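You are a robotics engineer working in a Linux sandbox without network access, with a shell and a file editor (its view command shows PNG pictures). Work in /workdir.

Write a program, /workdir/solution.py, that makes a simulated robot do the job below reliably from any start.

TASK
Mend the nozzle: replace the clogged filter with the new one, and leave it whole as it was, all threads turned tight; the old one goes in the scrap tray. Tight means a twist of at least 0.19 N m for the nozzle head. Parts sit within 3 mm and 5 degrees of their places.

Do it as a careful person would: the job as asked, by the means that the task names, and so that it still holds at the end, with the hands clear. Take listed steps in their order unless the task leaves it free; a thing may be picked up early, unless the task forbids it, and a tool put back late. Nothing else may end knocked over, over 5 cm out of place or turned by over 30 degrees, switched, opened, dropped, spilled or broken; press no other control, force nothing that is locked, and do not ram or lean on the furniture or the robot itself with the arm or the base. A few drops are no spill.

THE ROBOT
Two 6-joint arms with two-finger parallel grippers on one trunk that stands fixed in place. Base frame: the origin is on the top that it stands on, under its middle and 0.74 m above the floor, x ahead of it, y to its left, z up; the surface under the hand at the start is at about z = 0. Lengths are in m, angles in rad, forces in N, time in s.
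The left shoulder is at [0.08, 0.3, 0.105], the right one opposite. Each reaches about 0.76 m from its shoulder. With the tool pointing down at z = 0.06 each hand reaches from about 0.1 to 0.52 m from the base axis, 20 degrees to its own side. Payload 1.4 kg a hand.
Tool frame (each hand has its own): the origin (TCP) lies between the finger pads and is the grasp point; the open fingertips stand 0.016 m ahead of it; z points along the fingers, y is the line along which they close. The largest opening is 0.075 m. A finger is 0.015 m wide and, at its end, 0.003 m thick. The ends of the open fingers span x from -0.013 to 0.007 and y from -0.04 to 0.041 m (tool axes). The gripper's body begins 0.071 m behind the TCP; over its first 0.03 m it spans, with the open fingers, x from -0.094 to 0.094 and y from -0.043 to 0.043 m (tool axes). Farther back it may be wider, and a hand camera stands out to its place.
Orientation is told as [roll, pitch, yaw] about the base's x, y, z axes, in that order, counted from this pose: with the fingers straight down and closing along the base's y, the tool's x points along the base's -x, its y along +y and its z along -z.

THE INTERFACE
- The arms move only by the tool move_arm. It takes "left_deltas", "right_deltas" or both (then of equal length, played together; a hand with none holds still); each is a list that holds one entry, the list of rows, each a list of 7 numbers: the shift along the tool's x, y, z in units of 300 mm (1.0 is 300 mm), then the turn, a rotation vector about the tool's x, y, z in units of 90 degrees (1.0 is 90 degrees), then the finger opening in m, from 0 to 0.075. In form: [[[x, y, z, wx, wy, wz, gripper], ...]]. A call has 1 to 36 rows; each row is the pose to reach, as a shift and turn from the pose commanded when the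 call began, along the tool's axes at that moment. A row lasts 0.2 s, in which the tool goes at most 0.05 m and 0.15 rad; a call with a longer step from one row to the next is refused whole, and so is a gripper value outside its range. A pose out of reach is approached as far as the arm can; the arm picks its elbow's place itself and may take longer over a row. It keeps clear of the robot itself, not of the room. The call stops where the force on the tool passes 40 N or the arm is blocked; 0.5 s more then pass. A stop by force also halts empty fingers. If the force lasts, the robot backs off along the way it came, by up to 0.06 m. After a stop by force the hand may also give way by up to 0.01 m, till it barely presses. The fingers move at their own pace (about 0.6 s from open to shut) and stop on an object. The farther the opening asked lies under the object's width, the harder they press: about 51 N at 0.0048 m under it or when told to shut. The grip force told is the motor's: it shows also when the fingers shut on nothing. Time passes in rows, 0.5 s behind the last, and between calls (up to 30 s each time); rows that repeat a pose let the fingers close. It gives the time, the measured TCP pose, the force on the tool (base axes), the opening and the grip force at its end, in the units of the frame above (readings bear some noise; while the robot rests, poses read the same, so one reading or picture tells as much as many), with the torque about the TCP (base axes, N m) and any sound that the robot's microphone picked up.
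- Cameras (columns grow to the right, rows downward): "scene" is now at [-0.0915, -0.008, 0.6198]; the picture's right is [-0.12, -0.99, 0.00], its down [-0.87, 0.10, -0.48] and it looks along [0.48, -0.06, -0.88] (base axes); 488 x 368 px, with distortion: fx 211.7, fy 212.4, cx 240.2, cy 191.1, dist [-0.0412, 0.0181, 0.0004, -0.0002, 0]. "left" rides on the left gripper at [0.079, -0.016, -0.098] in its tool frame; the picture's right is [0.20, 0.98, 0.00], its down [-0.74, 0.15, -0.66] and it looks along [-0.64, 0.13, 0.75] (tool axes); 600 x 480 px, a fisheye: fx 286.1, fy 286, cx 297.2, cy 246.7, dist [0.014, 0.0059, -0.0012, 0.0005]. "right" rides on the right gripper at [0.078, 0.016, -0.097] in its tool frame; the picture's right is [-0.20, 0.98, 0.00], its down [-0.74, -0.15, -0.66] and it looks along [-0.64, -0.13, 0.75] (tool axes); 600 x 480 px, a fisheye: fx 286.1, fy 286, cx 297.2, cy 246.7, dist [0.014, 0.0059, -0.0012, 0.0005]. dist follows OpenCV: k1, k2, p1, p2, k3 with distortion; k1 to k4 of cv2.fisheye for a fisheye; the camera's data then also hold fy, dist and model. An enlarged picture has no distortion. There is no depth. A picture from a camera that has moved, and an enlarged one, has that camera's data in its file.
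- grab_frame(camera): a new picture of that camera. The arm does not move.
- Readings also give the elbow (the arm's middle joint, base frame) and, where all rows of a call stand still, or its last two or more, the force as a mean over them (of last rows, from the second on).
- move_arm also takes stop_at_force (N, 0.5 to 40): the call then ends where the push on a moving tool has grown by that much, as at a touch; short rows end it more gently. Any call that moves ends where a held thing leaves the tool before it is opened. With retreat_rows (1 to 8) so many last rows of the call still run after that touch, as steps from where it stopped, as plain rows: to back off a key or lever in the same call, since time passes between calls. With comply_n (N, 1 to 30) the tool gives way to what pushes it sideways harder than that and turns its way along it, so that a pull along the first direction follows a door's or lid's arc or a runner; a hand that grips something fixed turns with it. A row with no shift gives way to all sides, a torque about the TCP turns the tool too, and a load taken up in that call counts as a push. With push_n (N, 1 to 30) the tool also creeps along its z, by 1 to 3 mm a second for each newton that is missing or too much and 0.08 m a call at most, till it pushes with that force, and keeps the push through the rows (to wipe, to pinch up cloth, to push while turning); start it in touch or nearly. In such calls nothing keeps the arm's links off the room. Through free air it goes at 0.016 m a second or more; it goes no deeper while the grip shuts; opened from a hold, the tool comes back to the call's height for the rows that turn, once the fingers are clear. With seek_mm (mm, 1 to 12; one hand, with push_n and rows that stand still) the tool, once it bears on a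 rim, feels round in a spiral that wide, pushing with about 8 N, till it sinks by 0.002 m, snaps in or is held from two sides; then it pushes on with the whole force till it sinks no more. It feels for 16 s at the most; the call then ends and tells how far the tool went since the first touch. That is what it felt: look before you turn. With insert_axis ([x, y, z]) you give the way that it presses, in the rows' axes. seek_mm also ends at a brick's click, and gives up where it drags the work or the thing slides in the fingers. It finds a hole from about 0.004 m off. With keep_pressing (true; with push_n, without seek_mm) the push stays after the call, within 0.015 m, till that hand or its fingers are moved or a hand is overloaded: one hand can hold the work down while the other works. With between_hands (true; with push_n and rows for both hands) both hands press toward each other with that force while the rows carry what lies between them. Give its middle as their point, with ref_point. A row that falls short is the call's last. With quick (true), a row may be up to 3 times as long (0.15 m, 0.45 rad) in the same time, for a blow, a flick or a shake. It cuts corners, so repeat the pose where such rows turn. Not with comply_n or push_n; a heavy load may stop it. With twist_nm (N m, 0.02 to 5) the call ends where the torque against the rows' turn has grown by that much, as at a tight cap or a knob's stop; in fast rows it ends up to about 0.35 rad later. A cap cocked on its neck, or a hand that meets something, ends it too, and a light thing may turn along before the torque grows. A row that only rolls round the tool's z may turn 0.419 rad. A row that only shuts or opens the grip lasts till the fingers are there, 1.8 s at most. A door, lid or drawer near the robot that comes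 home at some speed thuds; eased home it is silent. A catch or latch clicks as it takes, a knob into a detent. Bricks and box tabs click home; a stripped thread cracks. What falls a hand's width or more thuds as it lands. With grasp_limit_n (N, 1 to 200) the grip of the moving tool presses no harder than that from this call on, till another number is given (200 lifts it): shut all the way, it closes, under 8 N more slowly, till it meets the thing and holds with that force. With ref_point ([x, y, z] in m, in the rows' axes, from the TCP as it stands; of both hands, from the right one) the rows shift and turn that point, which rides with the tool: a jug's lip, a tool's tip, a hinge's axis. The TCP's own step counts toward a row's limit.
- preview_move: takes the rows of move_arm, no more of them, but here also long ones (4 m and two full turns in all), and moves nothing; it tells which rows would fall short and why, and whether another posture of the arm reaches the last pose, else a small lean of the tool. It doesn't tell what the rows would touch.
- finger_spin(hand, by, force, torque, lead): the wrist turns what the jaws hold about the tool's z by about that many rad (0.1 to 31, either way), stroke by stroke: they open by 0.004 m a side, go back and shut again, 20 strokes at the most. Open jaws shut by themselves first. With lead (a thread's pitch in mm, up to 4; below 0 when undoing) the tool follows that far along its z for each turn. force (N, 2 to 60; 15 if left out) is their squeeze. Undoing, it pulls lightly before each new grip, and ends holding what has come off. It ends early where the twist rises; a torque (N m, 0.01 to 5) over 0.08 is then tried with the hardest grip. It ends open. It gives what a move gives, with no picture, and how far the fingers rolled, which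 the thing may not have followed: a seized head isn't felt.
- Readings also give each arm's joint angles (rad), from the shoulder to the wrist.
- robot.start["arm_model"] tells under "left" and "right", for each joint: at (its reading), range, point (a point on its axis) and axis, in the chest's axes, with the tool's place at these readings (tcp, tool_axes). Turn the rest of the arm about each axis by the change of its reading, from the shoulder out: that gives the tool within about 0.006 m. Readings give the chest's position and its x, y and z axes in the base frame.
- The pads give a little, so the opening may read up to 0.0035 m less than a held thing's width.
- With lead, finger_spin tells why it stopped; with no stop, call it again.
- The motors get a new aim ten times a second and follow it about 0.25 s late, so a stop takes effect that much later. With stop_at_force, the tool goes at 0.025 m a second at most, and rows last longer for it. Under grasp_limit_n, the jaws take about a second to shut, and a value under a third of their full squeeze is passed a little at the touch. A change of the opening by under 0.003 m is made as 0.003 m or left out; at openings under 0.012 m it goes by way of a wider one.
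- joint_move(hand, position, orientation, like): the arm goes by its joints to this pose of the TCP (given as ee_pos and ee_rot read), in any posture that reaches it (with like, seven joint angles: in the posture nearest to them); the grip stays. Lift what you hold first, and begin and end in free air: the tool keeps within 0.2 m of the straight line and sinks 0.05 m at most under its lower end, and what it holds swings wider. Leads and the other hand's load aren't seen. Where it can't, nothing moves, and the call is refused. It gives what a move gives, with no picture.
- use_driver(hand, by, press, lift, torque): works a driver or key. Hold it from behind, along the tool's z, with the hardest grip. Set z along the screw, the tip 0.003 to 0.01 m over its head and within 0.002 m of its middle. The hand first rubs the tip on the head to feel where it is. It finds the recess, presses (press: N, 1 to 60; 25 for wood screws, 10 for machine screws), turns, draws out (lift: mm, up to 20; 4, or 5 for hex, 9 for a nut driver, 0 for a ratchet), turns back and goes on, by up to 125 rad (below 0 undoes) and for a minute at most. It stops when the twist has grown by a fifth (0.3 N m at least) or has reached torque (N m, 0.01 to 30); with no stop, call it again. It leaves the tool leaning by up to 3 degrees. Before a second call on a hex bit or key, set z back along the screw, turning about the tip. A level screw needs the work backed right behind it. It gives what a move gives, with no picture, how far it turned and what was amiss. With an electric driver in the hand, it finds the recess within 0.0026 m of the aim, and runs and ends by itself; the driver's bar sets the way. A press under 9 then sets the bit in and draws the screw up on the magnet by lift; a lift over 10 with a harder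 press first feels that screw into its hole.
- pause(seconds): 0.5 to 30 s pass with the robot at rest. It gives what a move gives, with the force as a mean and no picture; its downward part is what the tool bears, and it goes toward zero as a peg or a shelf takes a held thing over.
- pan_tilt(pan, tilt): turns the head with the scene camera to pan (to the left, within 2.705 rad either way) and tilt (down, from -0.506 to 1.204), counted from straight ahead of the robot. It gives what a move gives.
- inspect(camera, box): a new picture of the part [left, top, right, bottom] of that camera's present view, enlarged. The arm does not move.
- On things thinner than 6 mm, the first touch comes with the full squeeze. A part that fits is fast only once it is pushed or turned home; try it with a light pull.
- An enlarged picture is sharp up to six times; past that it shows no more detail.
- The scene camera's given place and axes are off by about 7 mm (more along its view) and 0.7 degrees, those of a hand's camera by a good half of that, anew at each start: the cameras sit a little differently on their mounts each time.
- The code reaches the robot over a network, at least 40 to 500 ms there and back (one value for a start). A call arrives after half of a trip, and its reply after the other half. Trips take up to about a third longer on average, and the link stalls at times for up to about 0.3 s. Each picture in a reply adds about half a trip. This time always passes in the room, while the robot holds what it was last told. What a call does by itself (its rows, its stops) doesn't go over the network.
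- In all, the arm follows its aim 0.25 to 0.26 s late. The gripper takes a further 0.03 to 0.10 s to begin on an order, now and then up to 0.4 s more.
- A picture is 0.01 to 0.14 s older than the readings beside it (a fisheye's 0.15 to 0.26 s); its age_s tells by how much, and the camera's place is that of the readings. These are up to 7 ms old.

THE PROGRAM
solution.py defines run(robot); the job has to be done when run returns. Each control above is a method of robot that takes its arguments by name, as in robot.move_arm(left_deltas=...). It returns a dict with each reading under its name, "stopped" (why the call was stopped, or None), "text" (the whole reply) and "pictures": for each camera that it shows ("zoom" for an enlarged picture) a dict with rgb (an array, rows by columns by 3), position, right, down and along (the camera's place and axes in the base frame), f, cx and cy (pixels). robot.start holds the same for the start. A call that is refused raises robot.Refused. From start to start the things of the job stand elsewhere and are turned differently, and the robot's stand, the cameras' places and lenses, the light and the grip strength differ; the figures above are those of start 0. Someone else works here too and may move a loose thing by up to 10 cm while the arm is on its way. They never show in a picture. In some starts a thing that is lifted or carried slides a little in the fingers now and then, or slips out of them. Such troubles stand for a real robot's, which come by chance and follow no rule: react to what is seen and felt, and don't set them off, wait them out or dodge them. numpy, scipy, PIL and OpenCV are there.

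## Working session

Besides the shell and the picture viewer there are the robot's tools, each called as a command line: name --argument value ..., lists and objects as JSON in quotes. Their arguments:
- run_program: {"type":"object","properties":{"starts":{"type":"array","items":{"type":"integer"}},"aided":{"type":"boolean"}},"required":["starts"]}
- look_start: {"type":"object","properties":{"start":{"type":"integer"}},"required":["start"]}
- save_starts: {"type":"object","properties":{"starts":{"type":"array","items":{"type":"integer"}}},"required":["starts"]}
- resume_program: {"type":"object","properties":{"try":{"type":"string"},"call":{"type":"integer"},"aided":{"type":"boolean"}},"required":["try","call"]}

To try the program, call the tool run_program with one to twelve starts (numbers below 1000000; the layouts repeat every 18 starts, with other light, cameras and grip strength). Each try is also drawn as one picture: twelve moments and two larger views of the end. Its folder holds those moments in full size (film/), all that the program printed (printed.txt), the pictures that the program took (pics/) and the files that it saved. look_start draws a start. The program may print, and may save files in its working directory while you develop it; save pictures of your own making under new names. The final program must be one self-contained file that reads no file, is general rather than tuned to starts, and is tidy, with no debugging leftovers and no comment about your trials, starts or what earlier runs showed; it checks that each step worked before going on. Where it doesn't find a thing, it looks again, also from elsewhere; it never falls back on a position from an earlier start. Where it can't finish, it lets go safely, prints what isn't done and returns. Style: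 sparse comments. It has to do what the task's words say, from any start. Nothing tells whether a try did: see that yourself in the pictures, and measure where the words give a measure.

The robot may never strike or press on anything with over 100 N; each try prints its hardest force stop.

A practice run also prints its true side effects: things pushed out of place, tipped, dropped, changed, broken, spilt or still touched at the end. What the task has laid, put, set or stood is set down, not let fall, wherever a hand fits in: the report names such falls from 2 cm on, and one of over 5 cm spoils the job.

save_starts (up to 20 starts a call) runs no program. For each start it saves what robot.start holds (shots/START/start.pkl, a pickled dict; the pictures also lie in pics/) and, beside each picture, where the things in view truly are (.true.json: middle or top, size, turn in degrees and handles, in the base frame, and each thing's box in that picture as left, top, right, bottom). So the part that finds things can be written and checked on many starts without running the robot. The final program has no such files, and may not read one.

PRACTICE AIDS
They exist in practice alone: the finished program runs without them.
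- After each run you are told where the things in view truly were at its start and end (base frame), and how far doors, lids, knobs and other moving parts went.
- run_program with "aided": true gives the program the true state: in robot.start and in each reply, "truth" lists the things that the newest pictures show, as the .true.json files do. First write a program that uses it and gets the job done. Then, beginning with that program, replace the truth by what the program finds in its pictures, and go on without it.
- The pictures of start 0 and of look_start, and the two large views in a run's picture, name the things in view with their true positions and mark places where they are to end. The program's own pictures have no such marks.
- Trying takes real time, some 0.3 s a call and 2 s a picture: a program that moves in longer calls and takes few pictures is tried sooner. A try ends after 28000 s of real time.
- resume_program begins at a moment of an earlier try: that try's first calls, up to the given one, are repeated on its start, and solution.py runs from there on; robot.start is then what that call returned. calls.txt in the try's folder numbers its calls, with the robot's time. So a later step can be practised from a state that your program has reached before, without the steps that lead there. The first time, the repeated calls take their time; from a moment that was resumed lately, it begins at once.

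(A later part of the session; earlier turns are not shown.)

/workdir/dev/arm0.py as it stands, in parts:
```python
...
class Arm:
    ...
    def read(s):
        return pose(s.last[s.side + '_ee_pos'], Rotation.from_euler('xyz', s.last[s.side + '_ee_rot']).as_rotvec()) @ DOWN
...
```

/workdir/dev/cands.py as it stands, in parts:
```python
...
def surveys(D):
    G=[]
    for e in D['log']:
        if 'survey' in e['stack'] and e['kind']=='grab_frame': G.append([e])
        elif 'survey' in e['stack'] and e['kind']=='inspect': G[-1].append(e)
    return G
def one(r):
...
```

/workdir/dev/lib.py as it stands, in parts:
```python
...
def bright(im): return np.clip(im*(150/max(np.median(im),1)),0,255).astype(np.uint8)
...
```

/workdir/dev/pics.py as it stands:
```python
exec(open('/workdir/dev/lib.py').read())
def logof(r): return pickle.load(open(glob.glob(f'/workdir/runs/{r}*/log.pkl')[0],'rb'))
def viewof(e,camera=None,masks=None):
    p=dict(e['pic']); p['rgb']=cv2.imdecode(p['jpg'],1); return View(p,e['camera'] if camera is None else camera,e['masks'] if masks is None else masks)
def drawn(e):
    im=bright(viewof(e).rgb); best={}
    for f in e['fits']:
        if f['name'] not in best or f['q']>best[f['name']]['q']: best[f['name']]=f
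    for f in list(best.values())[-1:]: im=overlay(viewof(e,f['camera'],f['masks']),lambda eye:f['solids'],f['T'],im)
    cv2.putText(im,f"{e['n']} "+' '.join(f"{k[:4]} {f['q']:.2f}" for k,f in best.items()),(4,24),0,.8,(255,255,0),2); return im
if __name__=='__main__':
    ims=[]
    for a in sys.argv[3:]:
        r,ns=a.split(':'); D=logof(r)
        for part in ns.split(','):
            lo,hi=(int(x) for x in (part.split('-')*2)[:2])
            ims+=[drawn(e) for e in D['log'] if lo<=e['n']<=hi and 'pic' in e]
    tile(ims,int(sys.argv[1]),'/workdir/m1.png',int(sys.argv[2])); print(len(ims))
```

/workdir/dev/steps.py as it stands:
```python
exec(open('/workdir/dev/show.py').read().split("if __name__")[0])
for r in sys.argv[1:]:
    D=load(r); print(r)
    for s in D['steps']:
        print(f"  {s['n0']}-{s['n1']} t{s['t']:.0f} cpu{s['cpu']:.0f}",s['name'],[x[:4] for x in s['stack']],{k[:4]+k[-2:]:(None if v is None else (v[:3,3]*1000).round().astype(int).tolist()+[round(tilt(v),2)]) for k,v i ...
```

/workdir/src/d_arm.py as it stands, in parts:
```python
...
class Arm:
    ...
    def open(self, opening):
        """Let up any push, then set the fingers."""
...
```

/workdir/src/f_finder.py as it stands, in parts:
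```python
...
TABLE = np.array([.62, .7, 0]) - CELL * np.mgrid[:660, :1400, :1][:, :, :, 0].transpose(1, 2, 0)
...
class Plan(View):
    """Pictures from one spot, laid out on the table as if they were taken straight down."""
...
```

```bash
cd /workdir && python dev/show.py 023_start23 288 296 'nozzle head' | cut -c1-170; python dev/show.py 023_start24 222 230 filter | cut -c1-170; python dev/steps.py 023_start24 023_start21 | cut -c1-170 | grep -v -E "withdraw|23.-23." | tail -32; cat > /tmp/t9.py <<'E'
exec(open('/workdir/dev/cands.py').read().split("def one(r)")[0])
ims=[]
for r,k in (('023_start28',2),('023_start24',0)):
    D=logof(r); p=Plan([viewof(e) for e in surveys(D)[k][1:]],(abs(TABLE[..., :2] - (.2, 0)) < (.14, .24)).all(2))
    im=bright(p.rgb.astype(np.uint8)); im[~p.shown]=im[~p.shown]*.7+(0,0,70); im[p.taken]=im[p.taken]*.7+(0,70,0); ims.append(im)
cv2.imwrite('m1.png',cv2.resize(np.vstack(ims),None,fx=.8,fy=.8,interpolation=cv2.INTER_AREA)[...,::-1])
E
python /tmp/t9.py
```

```text
288 l release<set_down [305 438 77] e [0.1 -1.8 3.0] [-5 -9 -0] F [-1 -0 -2] w 46.2  
289 see<confirm head_m 0.77 [320.7 385.9 20.0] up[-225 974] yaw-173 | [319 414 20] y-167.0 t90
290 l travel<approach [316 409 80] e [1.2 -1.0 4.4] [-3 -12 8] F [-0 0 1] w 46.2  
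291 l open<approach [316 409 78] e [1.1 -1.1 2.8] [-8 -7 8] F [-0 0 2] w 68.4  
292 see<approach head_m 0.80 [319.8 382.9 20.0] up[-229 973] yaw177 | [319 414 20] y-167.0 t90
293 l settle<approach [315 406 79] e [0.9 -0.8 4.0] [-7 -8 8] F [-3 -4 0] w 68.4  
294 l approach<take [316 408 35] e [1.2 1.1 3.3] [-4 -10 9] F [-1 0 2] w 68.4  
295 see<approach head_m 0.80 [319.3 383.3 20.0] up[-227 974] yaw-177 | [319 414 20] y-167.0 t90
296 l settle<approach [316 407 33] e [1.7 -0.1 6.5] [-11 -10 10] F [-5 -4 2] w 68.1  
222 l lower<set_down [103 70 58] e [-0.6 -0.9 0.2] [-4 3 -0] F [-2 0 3] w 18.9 foot[112.5 63.7 10.0] 
223 l lower<set_down [104 72 54] e [0.1 1.0 -0.0] [1 0 -0] F [-0 0 1] w 18.9 foot[113.3 65.9 5.8] 
224 l lower<set_down [105 71 52] e [1.2 0.4 1.9] [-3 -11 1] F [0 1 3] w 18.9 foot[115.0 65.1 3.8] 
225 l lower<set_down [105 71 51] e [1.3 -0.2 5.4] [-4 -23 -6] F [-2 1 4] w 18.9 foot[115.6 64.5 3.4] 
226 l open<release [105 70 52] e [-0.0 -0.3 0.8] [-2 -1 -1] F [-1 -1 -1] w 18.9  
227 l open<release [105 70 53] e [0.1 -0.5 1.4] [-5 -2 -1] F [-2 -1 -2] w 47.9  
228 l release<set_down [107 69 92] e [1.9 -1.0 3.5] [-14 -10 -5] F [0 -1 -3] w 47.9  
229 see<confirm filter 0.94 [116.7 65.8 4.4] up[18 16] yaw-32 | [104 69 25] y-54.0 t180
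230 l withdraw [111 70 175] e [3.8 1.2 5.2] [-11 -16 -0] F [-0 -1 -2] w 47.9  
  28-30 t48 cpu3 find scrap tray ['clog', 'nozz', 'heat'] {'scraay': None} 
  30-32 t60 cpu12 find new filter ['clog', 'nozz', 'heat'] {'cloger': [277, 206, 54, np.float64(0.0)], 'new er': None} 
  32-36 t68 cpu3 note_terminal ['clog', 'nozz', 'heat'] {} -0.005
  36-60 t108 cpu5 park heater band ['clog', 'nozz'] {'heatnd': [278, 206, 62, np.float64(0.01)]} -0.005
  60-133 t295 cpu5 park nozzle head ['clog'] {'nozzle': [278, 204, 0, np.float64(0.01)], 'nozzad': [279, 205, 74, np.float64(0.01)]} -0.005
  133-160 t335 cpu4 scrap [] {} -0.005
  160-175 t379 cpu22 mount new filter [] {'cloger': [192, -43, 9, np.float64(0.05)], 'new er': [296, 309, -1, np.float64(0.01)]} -0.005
  178-198 t556 cpu143 find new filter [] {'cloger': [192, -43, 9, np.float64(0.05)], 'new er': None} -0.005
  198-229 t608 cpu7 mount new filter [] {'cloger': [192, -43, 9, np.float64(0.05)], 'new er': [332, 294, 10, np.float64(1.58)]} -0.005
  229-229 t608 cpu0 mount new filter [] {'cloger': [192, -43, 9, np.float64(0.05)], 'new er': [117, 66, 4, np.float64(0.02)]} -0.005
023_start21
  0-28 t40 cpu16 find nozzle ['clog', 'nozz', 'heat'] {'nozzle': None} 
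  28-30 t46 cpu3 find scrap tray ['clog', 'nozz', 'heat'] {'scraay': None} 
  30-32 t58 cpu11 find new filter ['clog', 'nozz', 'heat'] {'cloger': [251, 108, 54, np.float64(0.0)], 'new er': None} 
  32-36 t64 cpu3 note_terminal ['clog', 'nozz', 'heat'] {} -0.005
  36-62 t106 cpu9 park heater band ['clog', 'nozz'] {'heatnd': [252, 109, 63, np.float64(0.01)]} -0.005
  65-85 t126 cpu9 find heater band ['clog', 'nozz'] {'heatnd': None} -0.005
  85-161 t316 cpu3 park nozzle head ['clog'] {'nozzle': [250, 108, -1, np.float64(0.01)], 'nozzad': [251, 108, 73, np.float64(0.01)]} -0.005
  161-193 t414 cpu218 scrap [] {} -0.005
  193-209 t471 cpu6 mount new filter [] {'cloger': [167, -175, 10, np.float64(0.01)], 'new er': [323, 17, 1, np.float64(0.0)]} -0.005
  212-232 t496 cpu7 find new filter [] {'cloger': [167, -175, 10, np.float64(0.01)], 'new er': None} -0.005
  232-265 t561 cpu10 mount new filter [] {'cloger': [167, -175, 10, np.float64(0.01)], 'new er': [363, -127, 9, np.float64(1.75)]} -0.005
  265-290 t604 cpu2 mount new filter [] {'cloger': [167, -175, 10, np.float64(0.01)], 'new er': [390, 179, 10, np.float64(1.57)]} -0.005
  290-335 t664 cpu2 mount new filter ['new '] {'cloger': [167, -175, 10, np.float64(0.01)], 'new er': [296, 360, 0, np.float64(0.02)]} -0.005
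  335-373 t716 cpu1 mount nozzle head ['new ', 'nozz'] {'nozzle': [252, 108, 0, np.float64(0.0)], 'nozzad': [128, 72, 3, np.float64(0.0)]} -0.005
  373-543 t1057 cpu3 tighten ['new ', 'nozz'] {} -0.005
  543-564 t1095 cpu1 mount heater band ['new ', 'nozz'] {'heatnd': [295, 261, -2, np.float64(0.01)]} -0.005
  566-586 t1122 cpu12 find heater band ['new ', 'nozz'] {'heatnd': None} -0.005
  586-631 t1186 cpu3 mount heater band ['new ', 'nozz', 'heat'] {'heatnd': [296, 263, -2, np.float64(0.01)]} -0.005
  631-635 t1194 cpu2 align_band ['new ', 'nozz', 'heat'] {'heatnd': [252, 107, 62, np.float64(0.01)]} -0.005
  635-636 t1203 cpu0 rest ['new ', 'nozz', 'heat'] {} -0.005
  636-636 t1203 cpu0 rest ['new ', 'nozz', 'heat'] {} -0.005
```

View /workdir/m1.png

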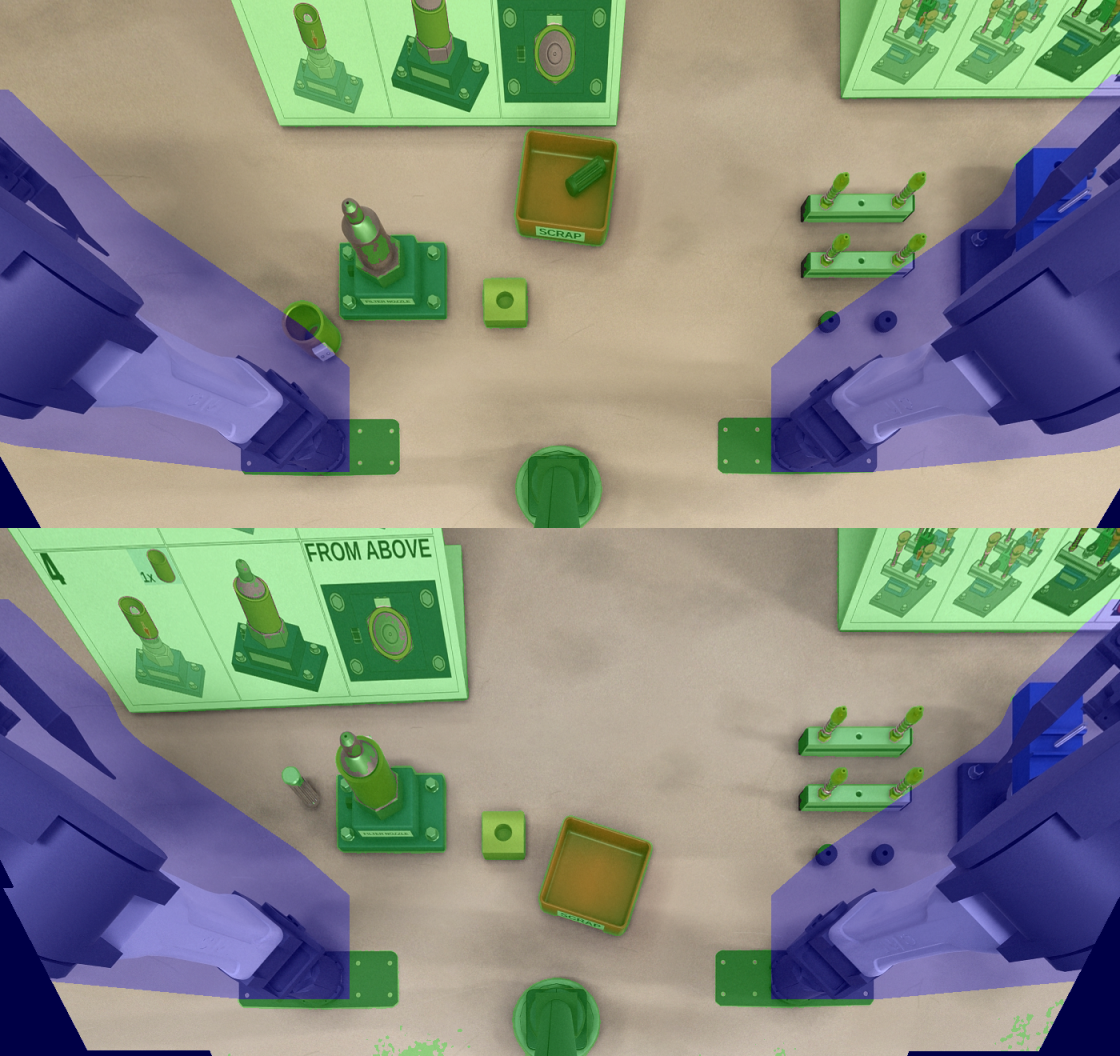

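```bash
cd /workdir; wc -l src/*; cat build.sh; cat dev/ed.py; cat src/a_geometry* src/b_models*
```

```text
  103 src/a_geometry.py
   87 src/b_models.py
  179 src/c_vision.py
  221 src/d_arm.py
  291 src/e_bench.py
  233 src/f_finder.py
  191 src/g_handler.py
  199 src/h_job.py
 1504 total
#!/bin/bash
# build.sh [dev files...] : solution.py = src pieces + optional dev tails
cd /workdir; cat src/[a-z]_*.py "$@" > solution.py; python -m py_compile solution.py && wc -l solution.py
def sub(f,a,b,n=1):
    f='/workdir/src/'+[x for x in __import__('os').listdir('/workdir/src') if x.startswith(f)][0]
    s=open(f).read(); assert s.count(a)>=1,(f,a); open(f,'w').write(s.replace(a,b) if n==0 else s.replace(a,b,n))
def between(f,a,b,new):
    f='/workdir/src/'+[x for x in __import__('os').listdir('/workdir/src') if x.startswith(f)][0]
    s=open(f).read(); i=s.index(a); j=s.index(b,i) if b else len(s); open(f,'w').write(s[:i]+new+s[j:])
"""Replace the clogged filter of the nozzle and put the nozzle together again."""
from contextlib import suppress
from functools import cached_property

import cv2
import numpy as np
from numpy.linalg import inv, norm
from scipy.optimize import least_squares
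from scipy.spatial import ConvexHull, KDTree

UP = np.array([0., 0., 1.])
AROUND = np.arange(-15, 16) * .2


def pose(place=(0, 0, 0), turn=(0, 0, 0)):
    T = np.eye(4)
    T[:3, :3] = cv2.Rodrigues(np.array(turn, float))[0]
    T[:3, 3] = place
    return T


def rotvec(R):
    return cv2.Rodrigues(np.array(R, float))[0][:, 0]


def apply(T, points):
    return np.asarray(points, float) @ T[:3, :3].T + T[:3, 3]


def gap(A, B):
    """Shift and turn from pose A to pose B, along the base's axes."""
    return np.r_[B[:3, 3] - A[:3, 3], rotvec(B[:3, :3] @ A[:3, :3].T)]


def moved(T, shift, turn=(0, 0, 0)):
    S = pose(turn=turn) @ T
    S[:3, 3] = T[:3, 3] + shift
    return S


def spun(T, angle):
    return T @ pose(turn=angle * UP)


def swung(point, turn):
    """The motion that turns about a point."""
    return pose(point, turn) @ pose(-np.asarray(point))


def wrap(angle):
    return (angle + np.pi) % (2 * np.pi) - np.pi


def heading(vector):
    return np.arctan2(vector[1], vector[0])


def toward(angle):
    return np.array([np.cos(angle), np.sin(angle), 0])


def tilt(T):
    return np.arccos(np.clip(T[2, 2], -1, 1))


def levelled(T, height=0.):
    return pose((*T[:2, 3], height), heading(T[:3, 0]) * UP)


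def grid(span, step):
    line = np.arange(-int(span / step), int(span / step) + 1) * step
    return box(line, line, (0,))


def ring(radius, z, x=0., y=0., n=64):
    a = np.arange(n) * 2 * np.pi / n
    return np.c_[x + radius * np.cos(a), y + radius * np.sin(a), np.full(n, z)]


def box(xs, ys, zs):
    return np.array([(x, y, z) for x in xs for y in ys for z in zs], float)


def hull(profile, **options):
    return np.vstack([ring(radius, z, **options) for radius, z in profile])


def bevelled(x, y, foot, top, bevel):
    return np.vstack([box((a - x, x - a), (b - y, y - b), (foot + c, top - c))
                      for a, b, c in bevel * (1 - np.eye(3))])


def shell(solids, step):
    """Points all over the faces of convex solids."""
    points = []
    for corners in solids:
        if np.ptp(corners, axis=0).all():
            planes = ConvexHull(corners).equations
            cells = box(*(np.linspace(a, b, int((b - a) / step) + 2) for a, b in zip(corners.min(0), corners.max(0))))
            depths = cells @ planes[:, :3].T + planes[:, 3]
            depth, normal = depths.max(1), planes[depths.argmax(1), :3]
            points.append((cells - depth[:, None] * normal)[abs(depth) < step / 2])
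    return np.vstack(points)


# A model lists convex solids from back to front, as seen from the eye; one without a colour only hides others.
PLAIN, BLUE, GOLD, RED, DARK, LIGHT = np.array([(0, 0, 0), (-1, 0, 1), (1, 0, -1), (.5, -1, -1), (-1, -1, -1), (1, 1, 2)], float)


def end_face(eye, height, *circles):
    """Circles on whichever end of a round part shows."""
    return [(ring(radius, height * (eye[2] > 0)), colour) for radius, colour in circles if not 0 < eye[2] < height]


def band_model(eye):
    return [(hull([(.0245, 0), (.0245, .0443)]), GOLD)] + end_face(eye, .0443, (.0245, GOLD), (.0204, DARK))


def terminal_model(eye):
    band = [(band_model(eye)[0][0], None)]
    terminal = [(bevelled(.0045, .009, .012, .0337, .001) + (.0275, 0, 0), LIGHT)]
    return band + terminal if eye[0] > .025 else terminal + band


def head_model(eye):
    solids = [(hull([(.02, 0), (.02, .0339)]), PLAIN), (hull([(.02, .0339), (.009, .0469)]), PLAIN),
              (hull([(.009, .0469), (.0086, .0605), (.0034, .0654)]), PLAIN)]
    if eye[2] > .034:
        return solids + [(ring(.0014, .0654), DARK)] * bool(eye[2] > .1)
    return solids[::-1] + end_face(eye, .034, (.02, PLAIN), (.0165, DARK))


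def filter_model(eye):
    body = hull([(.0089, 0), (.01, .0011), (.01, .0489), (.0089, .05)])
    return [(body, PLAIN)] + end_face(eye, .05, (.0089, PLAIN))


def tray_model(eye):
    corners = [hull([(.0065, .0005), (.0065, .0295)], x=x, y=y, n=16) for x in (-.0485, .0485) for y in (-.0485, .0485)]
    return [(np.vstack(corners), RED)]


def fixture_model(eye):
    solids = [(bevelled(.0448, .065, 0, .012, .0011), BLUE)]
    for x in (-.0302, .0302):
        for y in (-.05235, .05235):
            solids += [(hull([(.0084, .012), (.0084, .0133)], x=x, y=y, n=32), PLAIN),
                       (hull([(.007, .0136), (.0065, .019)], x=x, y=y, n=12), None)]
    solids += [(box((-.01, .01), (.03, .047), (.017, .036)), None), (bevelled(.0361, .0361, .01, .0408, .003), BLUE)]
    if eye[0] < -.05:
        solids += [(box((-.0367,), (-.0314, .0314), (.02, .0345)), PLAIN)]
    return solids + [(hull([(.0291, .041), (.0291, .0605)], n=6), PLAIN)]


MOUTH = .083  # height of the filter's bore
BORE = hull([(.0108, .05), (.0108, MOUTH)])


def nozzle_model(count):
    """The fixture with the first so many of filter, head and band on it."""
    collar = [(hull([(.02, .062), (.02, .074)]), PLAIN)]
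    boss = [(hull([(.016, .074), (.016, .081), (.0135, MOUTH)]), PLAIN), (ring(.011, MOUTH), PLAIN)]
    head, band = ([(corners + seat * UP, colour) for corners, colour in model(UP)]
                  for model, seat in ((head_model, .074), (band_model, .062)))
    top = [collar + boss, collar + boss + [(hull([(.0105, MOUTH), (.0105, .104)]), None)], collar + head, band + head[2:]]
    return lambda eye: fixture_model(eye) + top[count]


def solids_of(model):
    return [corners for corners, _ in model(UP)]


def jaws(opening, sections):
    """Both fingers in the tool frame, from sections of (z, span in x, span outward from the pad)."""
    return [np.vstack([box(xs, side * (opening / 2 + np.array(ys)), (z,)) for z, xs, ys in sections])
            for side in (-1, 1)]


def fingertip_model(opening):
    tips = jaws(opening, [(.016, (-.0046, .0062), (0, .0028)), (-.003, (-.02155, .0063), (0, .00615))])
    roots = jaws(opening, [(-.002, (-.0215, .0073), (0, .007)), (-.023, (-.042, .008), (0, .018))])
    return lambda eye: [(tips[0], DARK), (roots[0], None), (tips[1], DARK), (roots[1], None)]


FINGER = [(.0165, (-.005, .007), (0, .0035)), (-.003, (-.023, .007), (0, .007)),
          (-.045, (-.065, .01), (0, .033)), (-.07, (-.065, .01), (0, .033))]
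FINGER_POINTS = shell([jaws(0, FINGER[i:i + 2])[1] for i in range(3)], .005)
WRIST_POINTS = shell([box((-.097, .097), (-.045, .045), (-.068, -.12)), hull([(.06, -.1), (.06, -.27)], x=-.045)], .014)
MAST_POINTS = shell([hull([(.05, 0), (.05, .03)]), hull([(.03, 0), (.03, .4)])], .008)
SHOULDER_POINTS = shell([box((-.04, .04), (-.105, .105), (0, .022)), hull([(.07, 0), (.075, .1), (.06, .15), (.02, .175)])], .008)
```

```bash
cd /workdir; cat src/c_vision*
```

```text
class View:
    """A picture without distortion, with the camera's pose, in which the outlines of models are found."""

    def __init__(self, picture, camera=None, masks=()):
        self.rgb = picture['rgb']
        self.size = np.array(self.rgb.shape[1::-1])
        self.camera = camera_pose(picture) if camera is None else camera
        self.f, self.centre = picture['f'], np.array([picture['cx'], picture['cy']])
        self.masks = list(masks)
        self.image = cv2.GaussianBlur(self.rgb.astype(np.float32), (0, 0), .9)

    def pixels(self, points):
        local = (points - self.camera[:3, 3]) @ self.camera[:3, :3]
        return self.f * local[..., :2] / np.maximum(local[..., 2:], 1e-3) + self.centre

    def inside(self, uv, border=4):
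        return ((uv > border) & (uv < self.size - 1 - border)).all(-1)

    def shades(self, points):
        return cv2.remap(self.image, self.pixels(points)[None].astype(np.float32), None, cv2.INTER_LINEAR)[0].mean(1)

    def paint(self, canvas, points, value):
        corners = np.clip(self.pixels(points), -3000, 3000) * 16
        cv2.fillConvexPoly(canvas, cv2.convexHull(corners.round().astype(np.int32)), value, shift=4)

    def cover(self, solids):
        """The pixels that these solids take up."""
        canvas = np.zeros(self.rgb.shape[:2], np.uint8)
        for corners in solids:
            self.paint(canvas, corners, 1)
        return canvas > 0

    def outline(self, model, T, step=4.):
        """Visible outline points of a model, their normals in the picture and the change of colour there."""
        model = model(apply(inv(T), self.camera[:3, 3]))
        order = np.zeros(self.rgb.shape[:2], np.uint8)
        found = []
        for k, (corners, _) in enumerate(model, 1):
            uv = self.pixels(apply(T, corners))
            i = cv2.convexHull(uv.astype(np.float32), returnPoints=False)[:, 0]
            i = np.r_[i, i[0]]
            sides = np.diff(uv[i], axis=0)
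            lengths = norm(sides, axis=1)
            run = np.r_[0, np.cumsum(lengths)]
            at = np.arange(step / 2, min(run[-1], 6000), step)
            j = np.searchsorted(run, at) - 1
            part = ((at - run[j]) / lengths[j])[:, None]
            points = corners[i[j]] * (1 - part) + corners[i[j + 1]] * part
            found.append(np.c_[points, sides[j, ::-1] * [1, -1] / lengths[j, None], np.full(len(j), k)])
            self.paint(order, apply(T, corners), k)
        for corners in self.masks:
            self.paint(order, corners, len(model) + 1)
        found = np.vstack(found)
        uv = self.pixels(apply(T, found[:, :3]))
        found, uv = found[self.inside(uv)], uv[self.inside(uv)]
        points, normals, solid = found[:, :3], found[:, 3:5], found[:, 5].astype(int)
        inner, outer = (order[tuple((uv + side * normals).round().astype(int).T[::-1])] for side in (-2, 2))
        colours = [None] + [colour for _, colour in model] + [None]
        drawn = np.array([colour is not None for colour in colours])
        colours = np.array([PLAIN if colour is None else colour for colour in colours])
        seen = drawn[solid] & (inner <= solid) & (outer < solid)
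        change = colours[outer] - colours[solid]
        change /= np.maximum(norm(change, axis=1, keepdims=True), 1e-6)
        return points[seen], normals[seen], change[seen]

    def edges(self, uv, normals, change, reach):
        """Distance along each normal to the likeliest edge, and that edge's strength."""
        t = np.arange(-reach - 1, reach + 1.1, .5)
        profile = 0
        for side in (-1.5, 0, 1.5):
            line = (uv + side * normals[:, ::-1] * [1, -1])[:, None] + t[:, None] * normals[:, None]
            profile += cv2.remap(self.image, line.astype(np.float32), None, cv2.INTER_LINEAR,
                                 borderMode=cv2.BORDER_REPLICATE) / 3
        slope = (profile[:, 2:] - profile[:, :-2]) / (profile.mean((1, 2), keepdims=True) + 15)
        g = np.where(change.any(1)[:, None], 1.4 * (slope * change[:, None]).sum(2), norm(slope, axis=2) / 1.7)
        peak = (g[:, 1:-1] >= g[:, :-2]) & (g[:, 1:-1] > g[:, 2:])
        worth = np.sqrt(np.maximum(g[:, 1:-1], 0)) * np.exp(-(t[2:-2] / reach) ** 2) * peak
        i, j = np.arange(len(uv)), worth.argmax(1) + 1
        a, b, c = g[i, j - 1], g[i, j], g[i, j + 1]
        fine = np.clip(.25 * (a - c) / np.minimum(a - 2 * b + c, -1e-9), -.5, .5)
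        return t[j + 1] + fine, np.where(worth.max(1) > 0, b, 0)

    def fit(self, model, T, shift, turn, reach):
        """Pose that lays the outline on the picture's edges, and the share of the outline that agrees.

        shift and turn tell how far the given pose may be off along its own axes, reach how far in pixels."""
        start, x = T, np.zeros(6)
        firmness = np.r_[np.broadcast_to(shift, 3), np.broadcast_to(turn, 3)] ** -2.
        for reach in [r for r in (18, 13, 9, 6, 4, 3, 2, 2) if r <= reach]:
            points, normals, change = self.outline(model, T)
            if len(points) < 15:
                return T, 0.
            uv = self.pixels(apply(T, points))
            offset, strength = self.edges(uv, normals, change, reach)
            goal = (uv * normals).sum(1) + offset

            def miss(x):
                return (self.pixels(apply(start @ pose(x[:3], x[3:]), points)) * normals).sum(1) - goal

            for softness in (2, 3, 4, 4):
                r = miss(x)
                J = np.array([(miss(x + 1e-5 * e) - r) / 1e-5 for e in np.eye(6)]).T
                w = np.clip(strength / .03, 0, 1) ** 2 / (1 + (r / max(reach / softness, .8)) ** 2) ** 2 / 4
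                x = x - np.linalg.solve(J.T @ (J * w[:, None]) + np.diag(firmness), J.T @ (w * r) + firmness * x)
            T = start @ pose(x[:3], x[3:])
        return T, float(np.sum((abs(miss(x)) < 1.2) & (strength > .012)) / max(len(points), 30))

    def slopes(self, blur):
        image = cv2.GaussianBlur(self.image, (0, 0), blur)
        level = cv2.GaussianBlur(image.mean(2), (0, 0), 3 * blur)[..., None] + 15
        return [cv2.Sobel(image, cv2.CV_32F, i, 1 - i) / 8 * blur / level for i in (1, 0)]

    @cached_property
    def fine_slopes(self):
        return self.slopes(1.)

    def match(self, model, T, shifts, slopes):
        """For each shift of the model, how much of its outline runs along edges."""
        points, normals, change = self.outline(model, T, 5.)
        if len(points) < 12:
            return np.zeros(len(shifts))
        across, along = resolved(slopes, self.pixels(apply(T, points) + shifts[:, None]), normals)
        g = np.where(change.any(1), 1.4 * (across * change).sum(2), (norm(across, axis=2) - norm(along, axis=2)) / 1.7)
        return (g / (abs(g) + .02)).sum(1) / max(len(points), 25)

    def locate(self, model, guesses, span, shift, turn, blur=4., tries=4, axes=np.eye(3)):
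        """Slide the model from each guess in the plane of two axes, and fit the likeliest; best first."""
        scale = norm(guesses[0][:3, 3] - self.camera[:3, 3]) / self.f
        shifts, slopes = grid(span, max(blur * scale, span / 25)) @ axes.T, self.slopes(blur)
        scores = np.array([self.match(model, T, shifts, slopes) for T in guesses])
        starts = [moved(guesses[i], shifts[scores[i].argmax()]) for i in np.argsort(-scores.max(1))[:tries]]
        fits = [self.fit(model, T, shift, turn, reach * blur) for T in starts for reach in (1.5, 4.5)]
        return sorted(fits, key=lambda fit: -fit[1])

    def proof(self, model, T):
        """The share of a model's outline along which edges run."""
        points, normals, change = self.outline(model, T)
        if len(points) < 15:
            return 0.
        uv = self.pixels(apply(T, points))
        offset, strength = self.edges(uv, normals, change, 2)
        across, along = (norm(slope[0], axis=1) for slope in resolved(self.fine_slopes, uv[None], normals))
        return np.sum((abs(offset) < 1.2) & (strength > .012) & (across > 2 * along)) / max(len(points), 30)

    def search(self, thing, guesses, span, plausible):
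        """The best proven pose of a thing near these guesses, and its proof; weak fits are shaken and tried again."""
        def judged(T):
            return T, self.proof(thing.model, T) * plausible(T)

        fits = [judged(T) for T, _ in self.locate(thing.model, guesses, span, .008, thing.sway, tries=16)]
        random = np.random.default_rng(0)
        for attempt in range(80):
            fits.sort(key=lambda fit: -fit[1])
            if fits[0][1] > .8:
                break
            T = fits[attempt % min(4, len(fits)) * (attempt < 50)][0]
            ray = thing.middle(T) - self.camera[:3, 3]
            shift = random.normal(0, .003, 3) + random.normal(0, .006) * ray / norm(ray)
            T = moved(swung(thing.middle(T), random.normal(0, 1.5, 3) * min(thing.sway[:2])) @ T, shift)
            fits.append(judged(self.fit(thing.model, T, .008, thing.sway, 9)[0]))
        return max(fits, key=lambda fit: fit[1])


def resolved(slopes, uv, normals):
    """The picture's slopes at outline points, across the outline and along it."""
    gx, gy = (cv2.remap(slope, uv.astype(np.float32), None, cv2.INTER_LINEAR) for slope in slopes)
    nx, ny = normals.T[:, :, None].astype(np.float32)
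    return gx * nx + gy * ny, gx * ny - gy * nx


def share(mask, region):
    return mask[region].sum() / (region.sum() + 1)


def camera_pose(picture):
    axes = np.c_[picture['right'], picture['down'], picture['along']]
    return pose(picture['position'], rotvec(axes))
```

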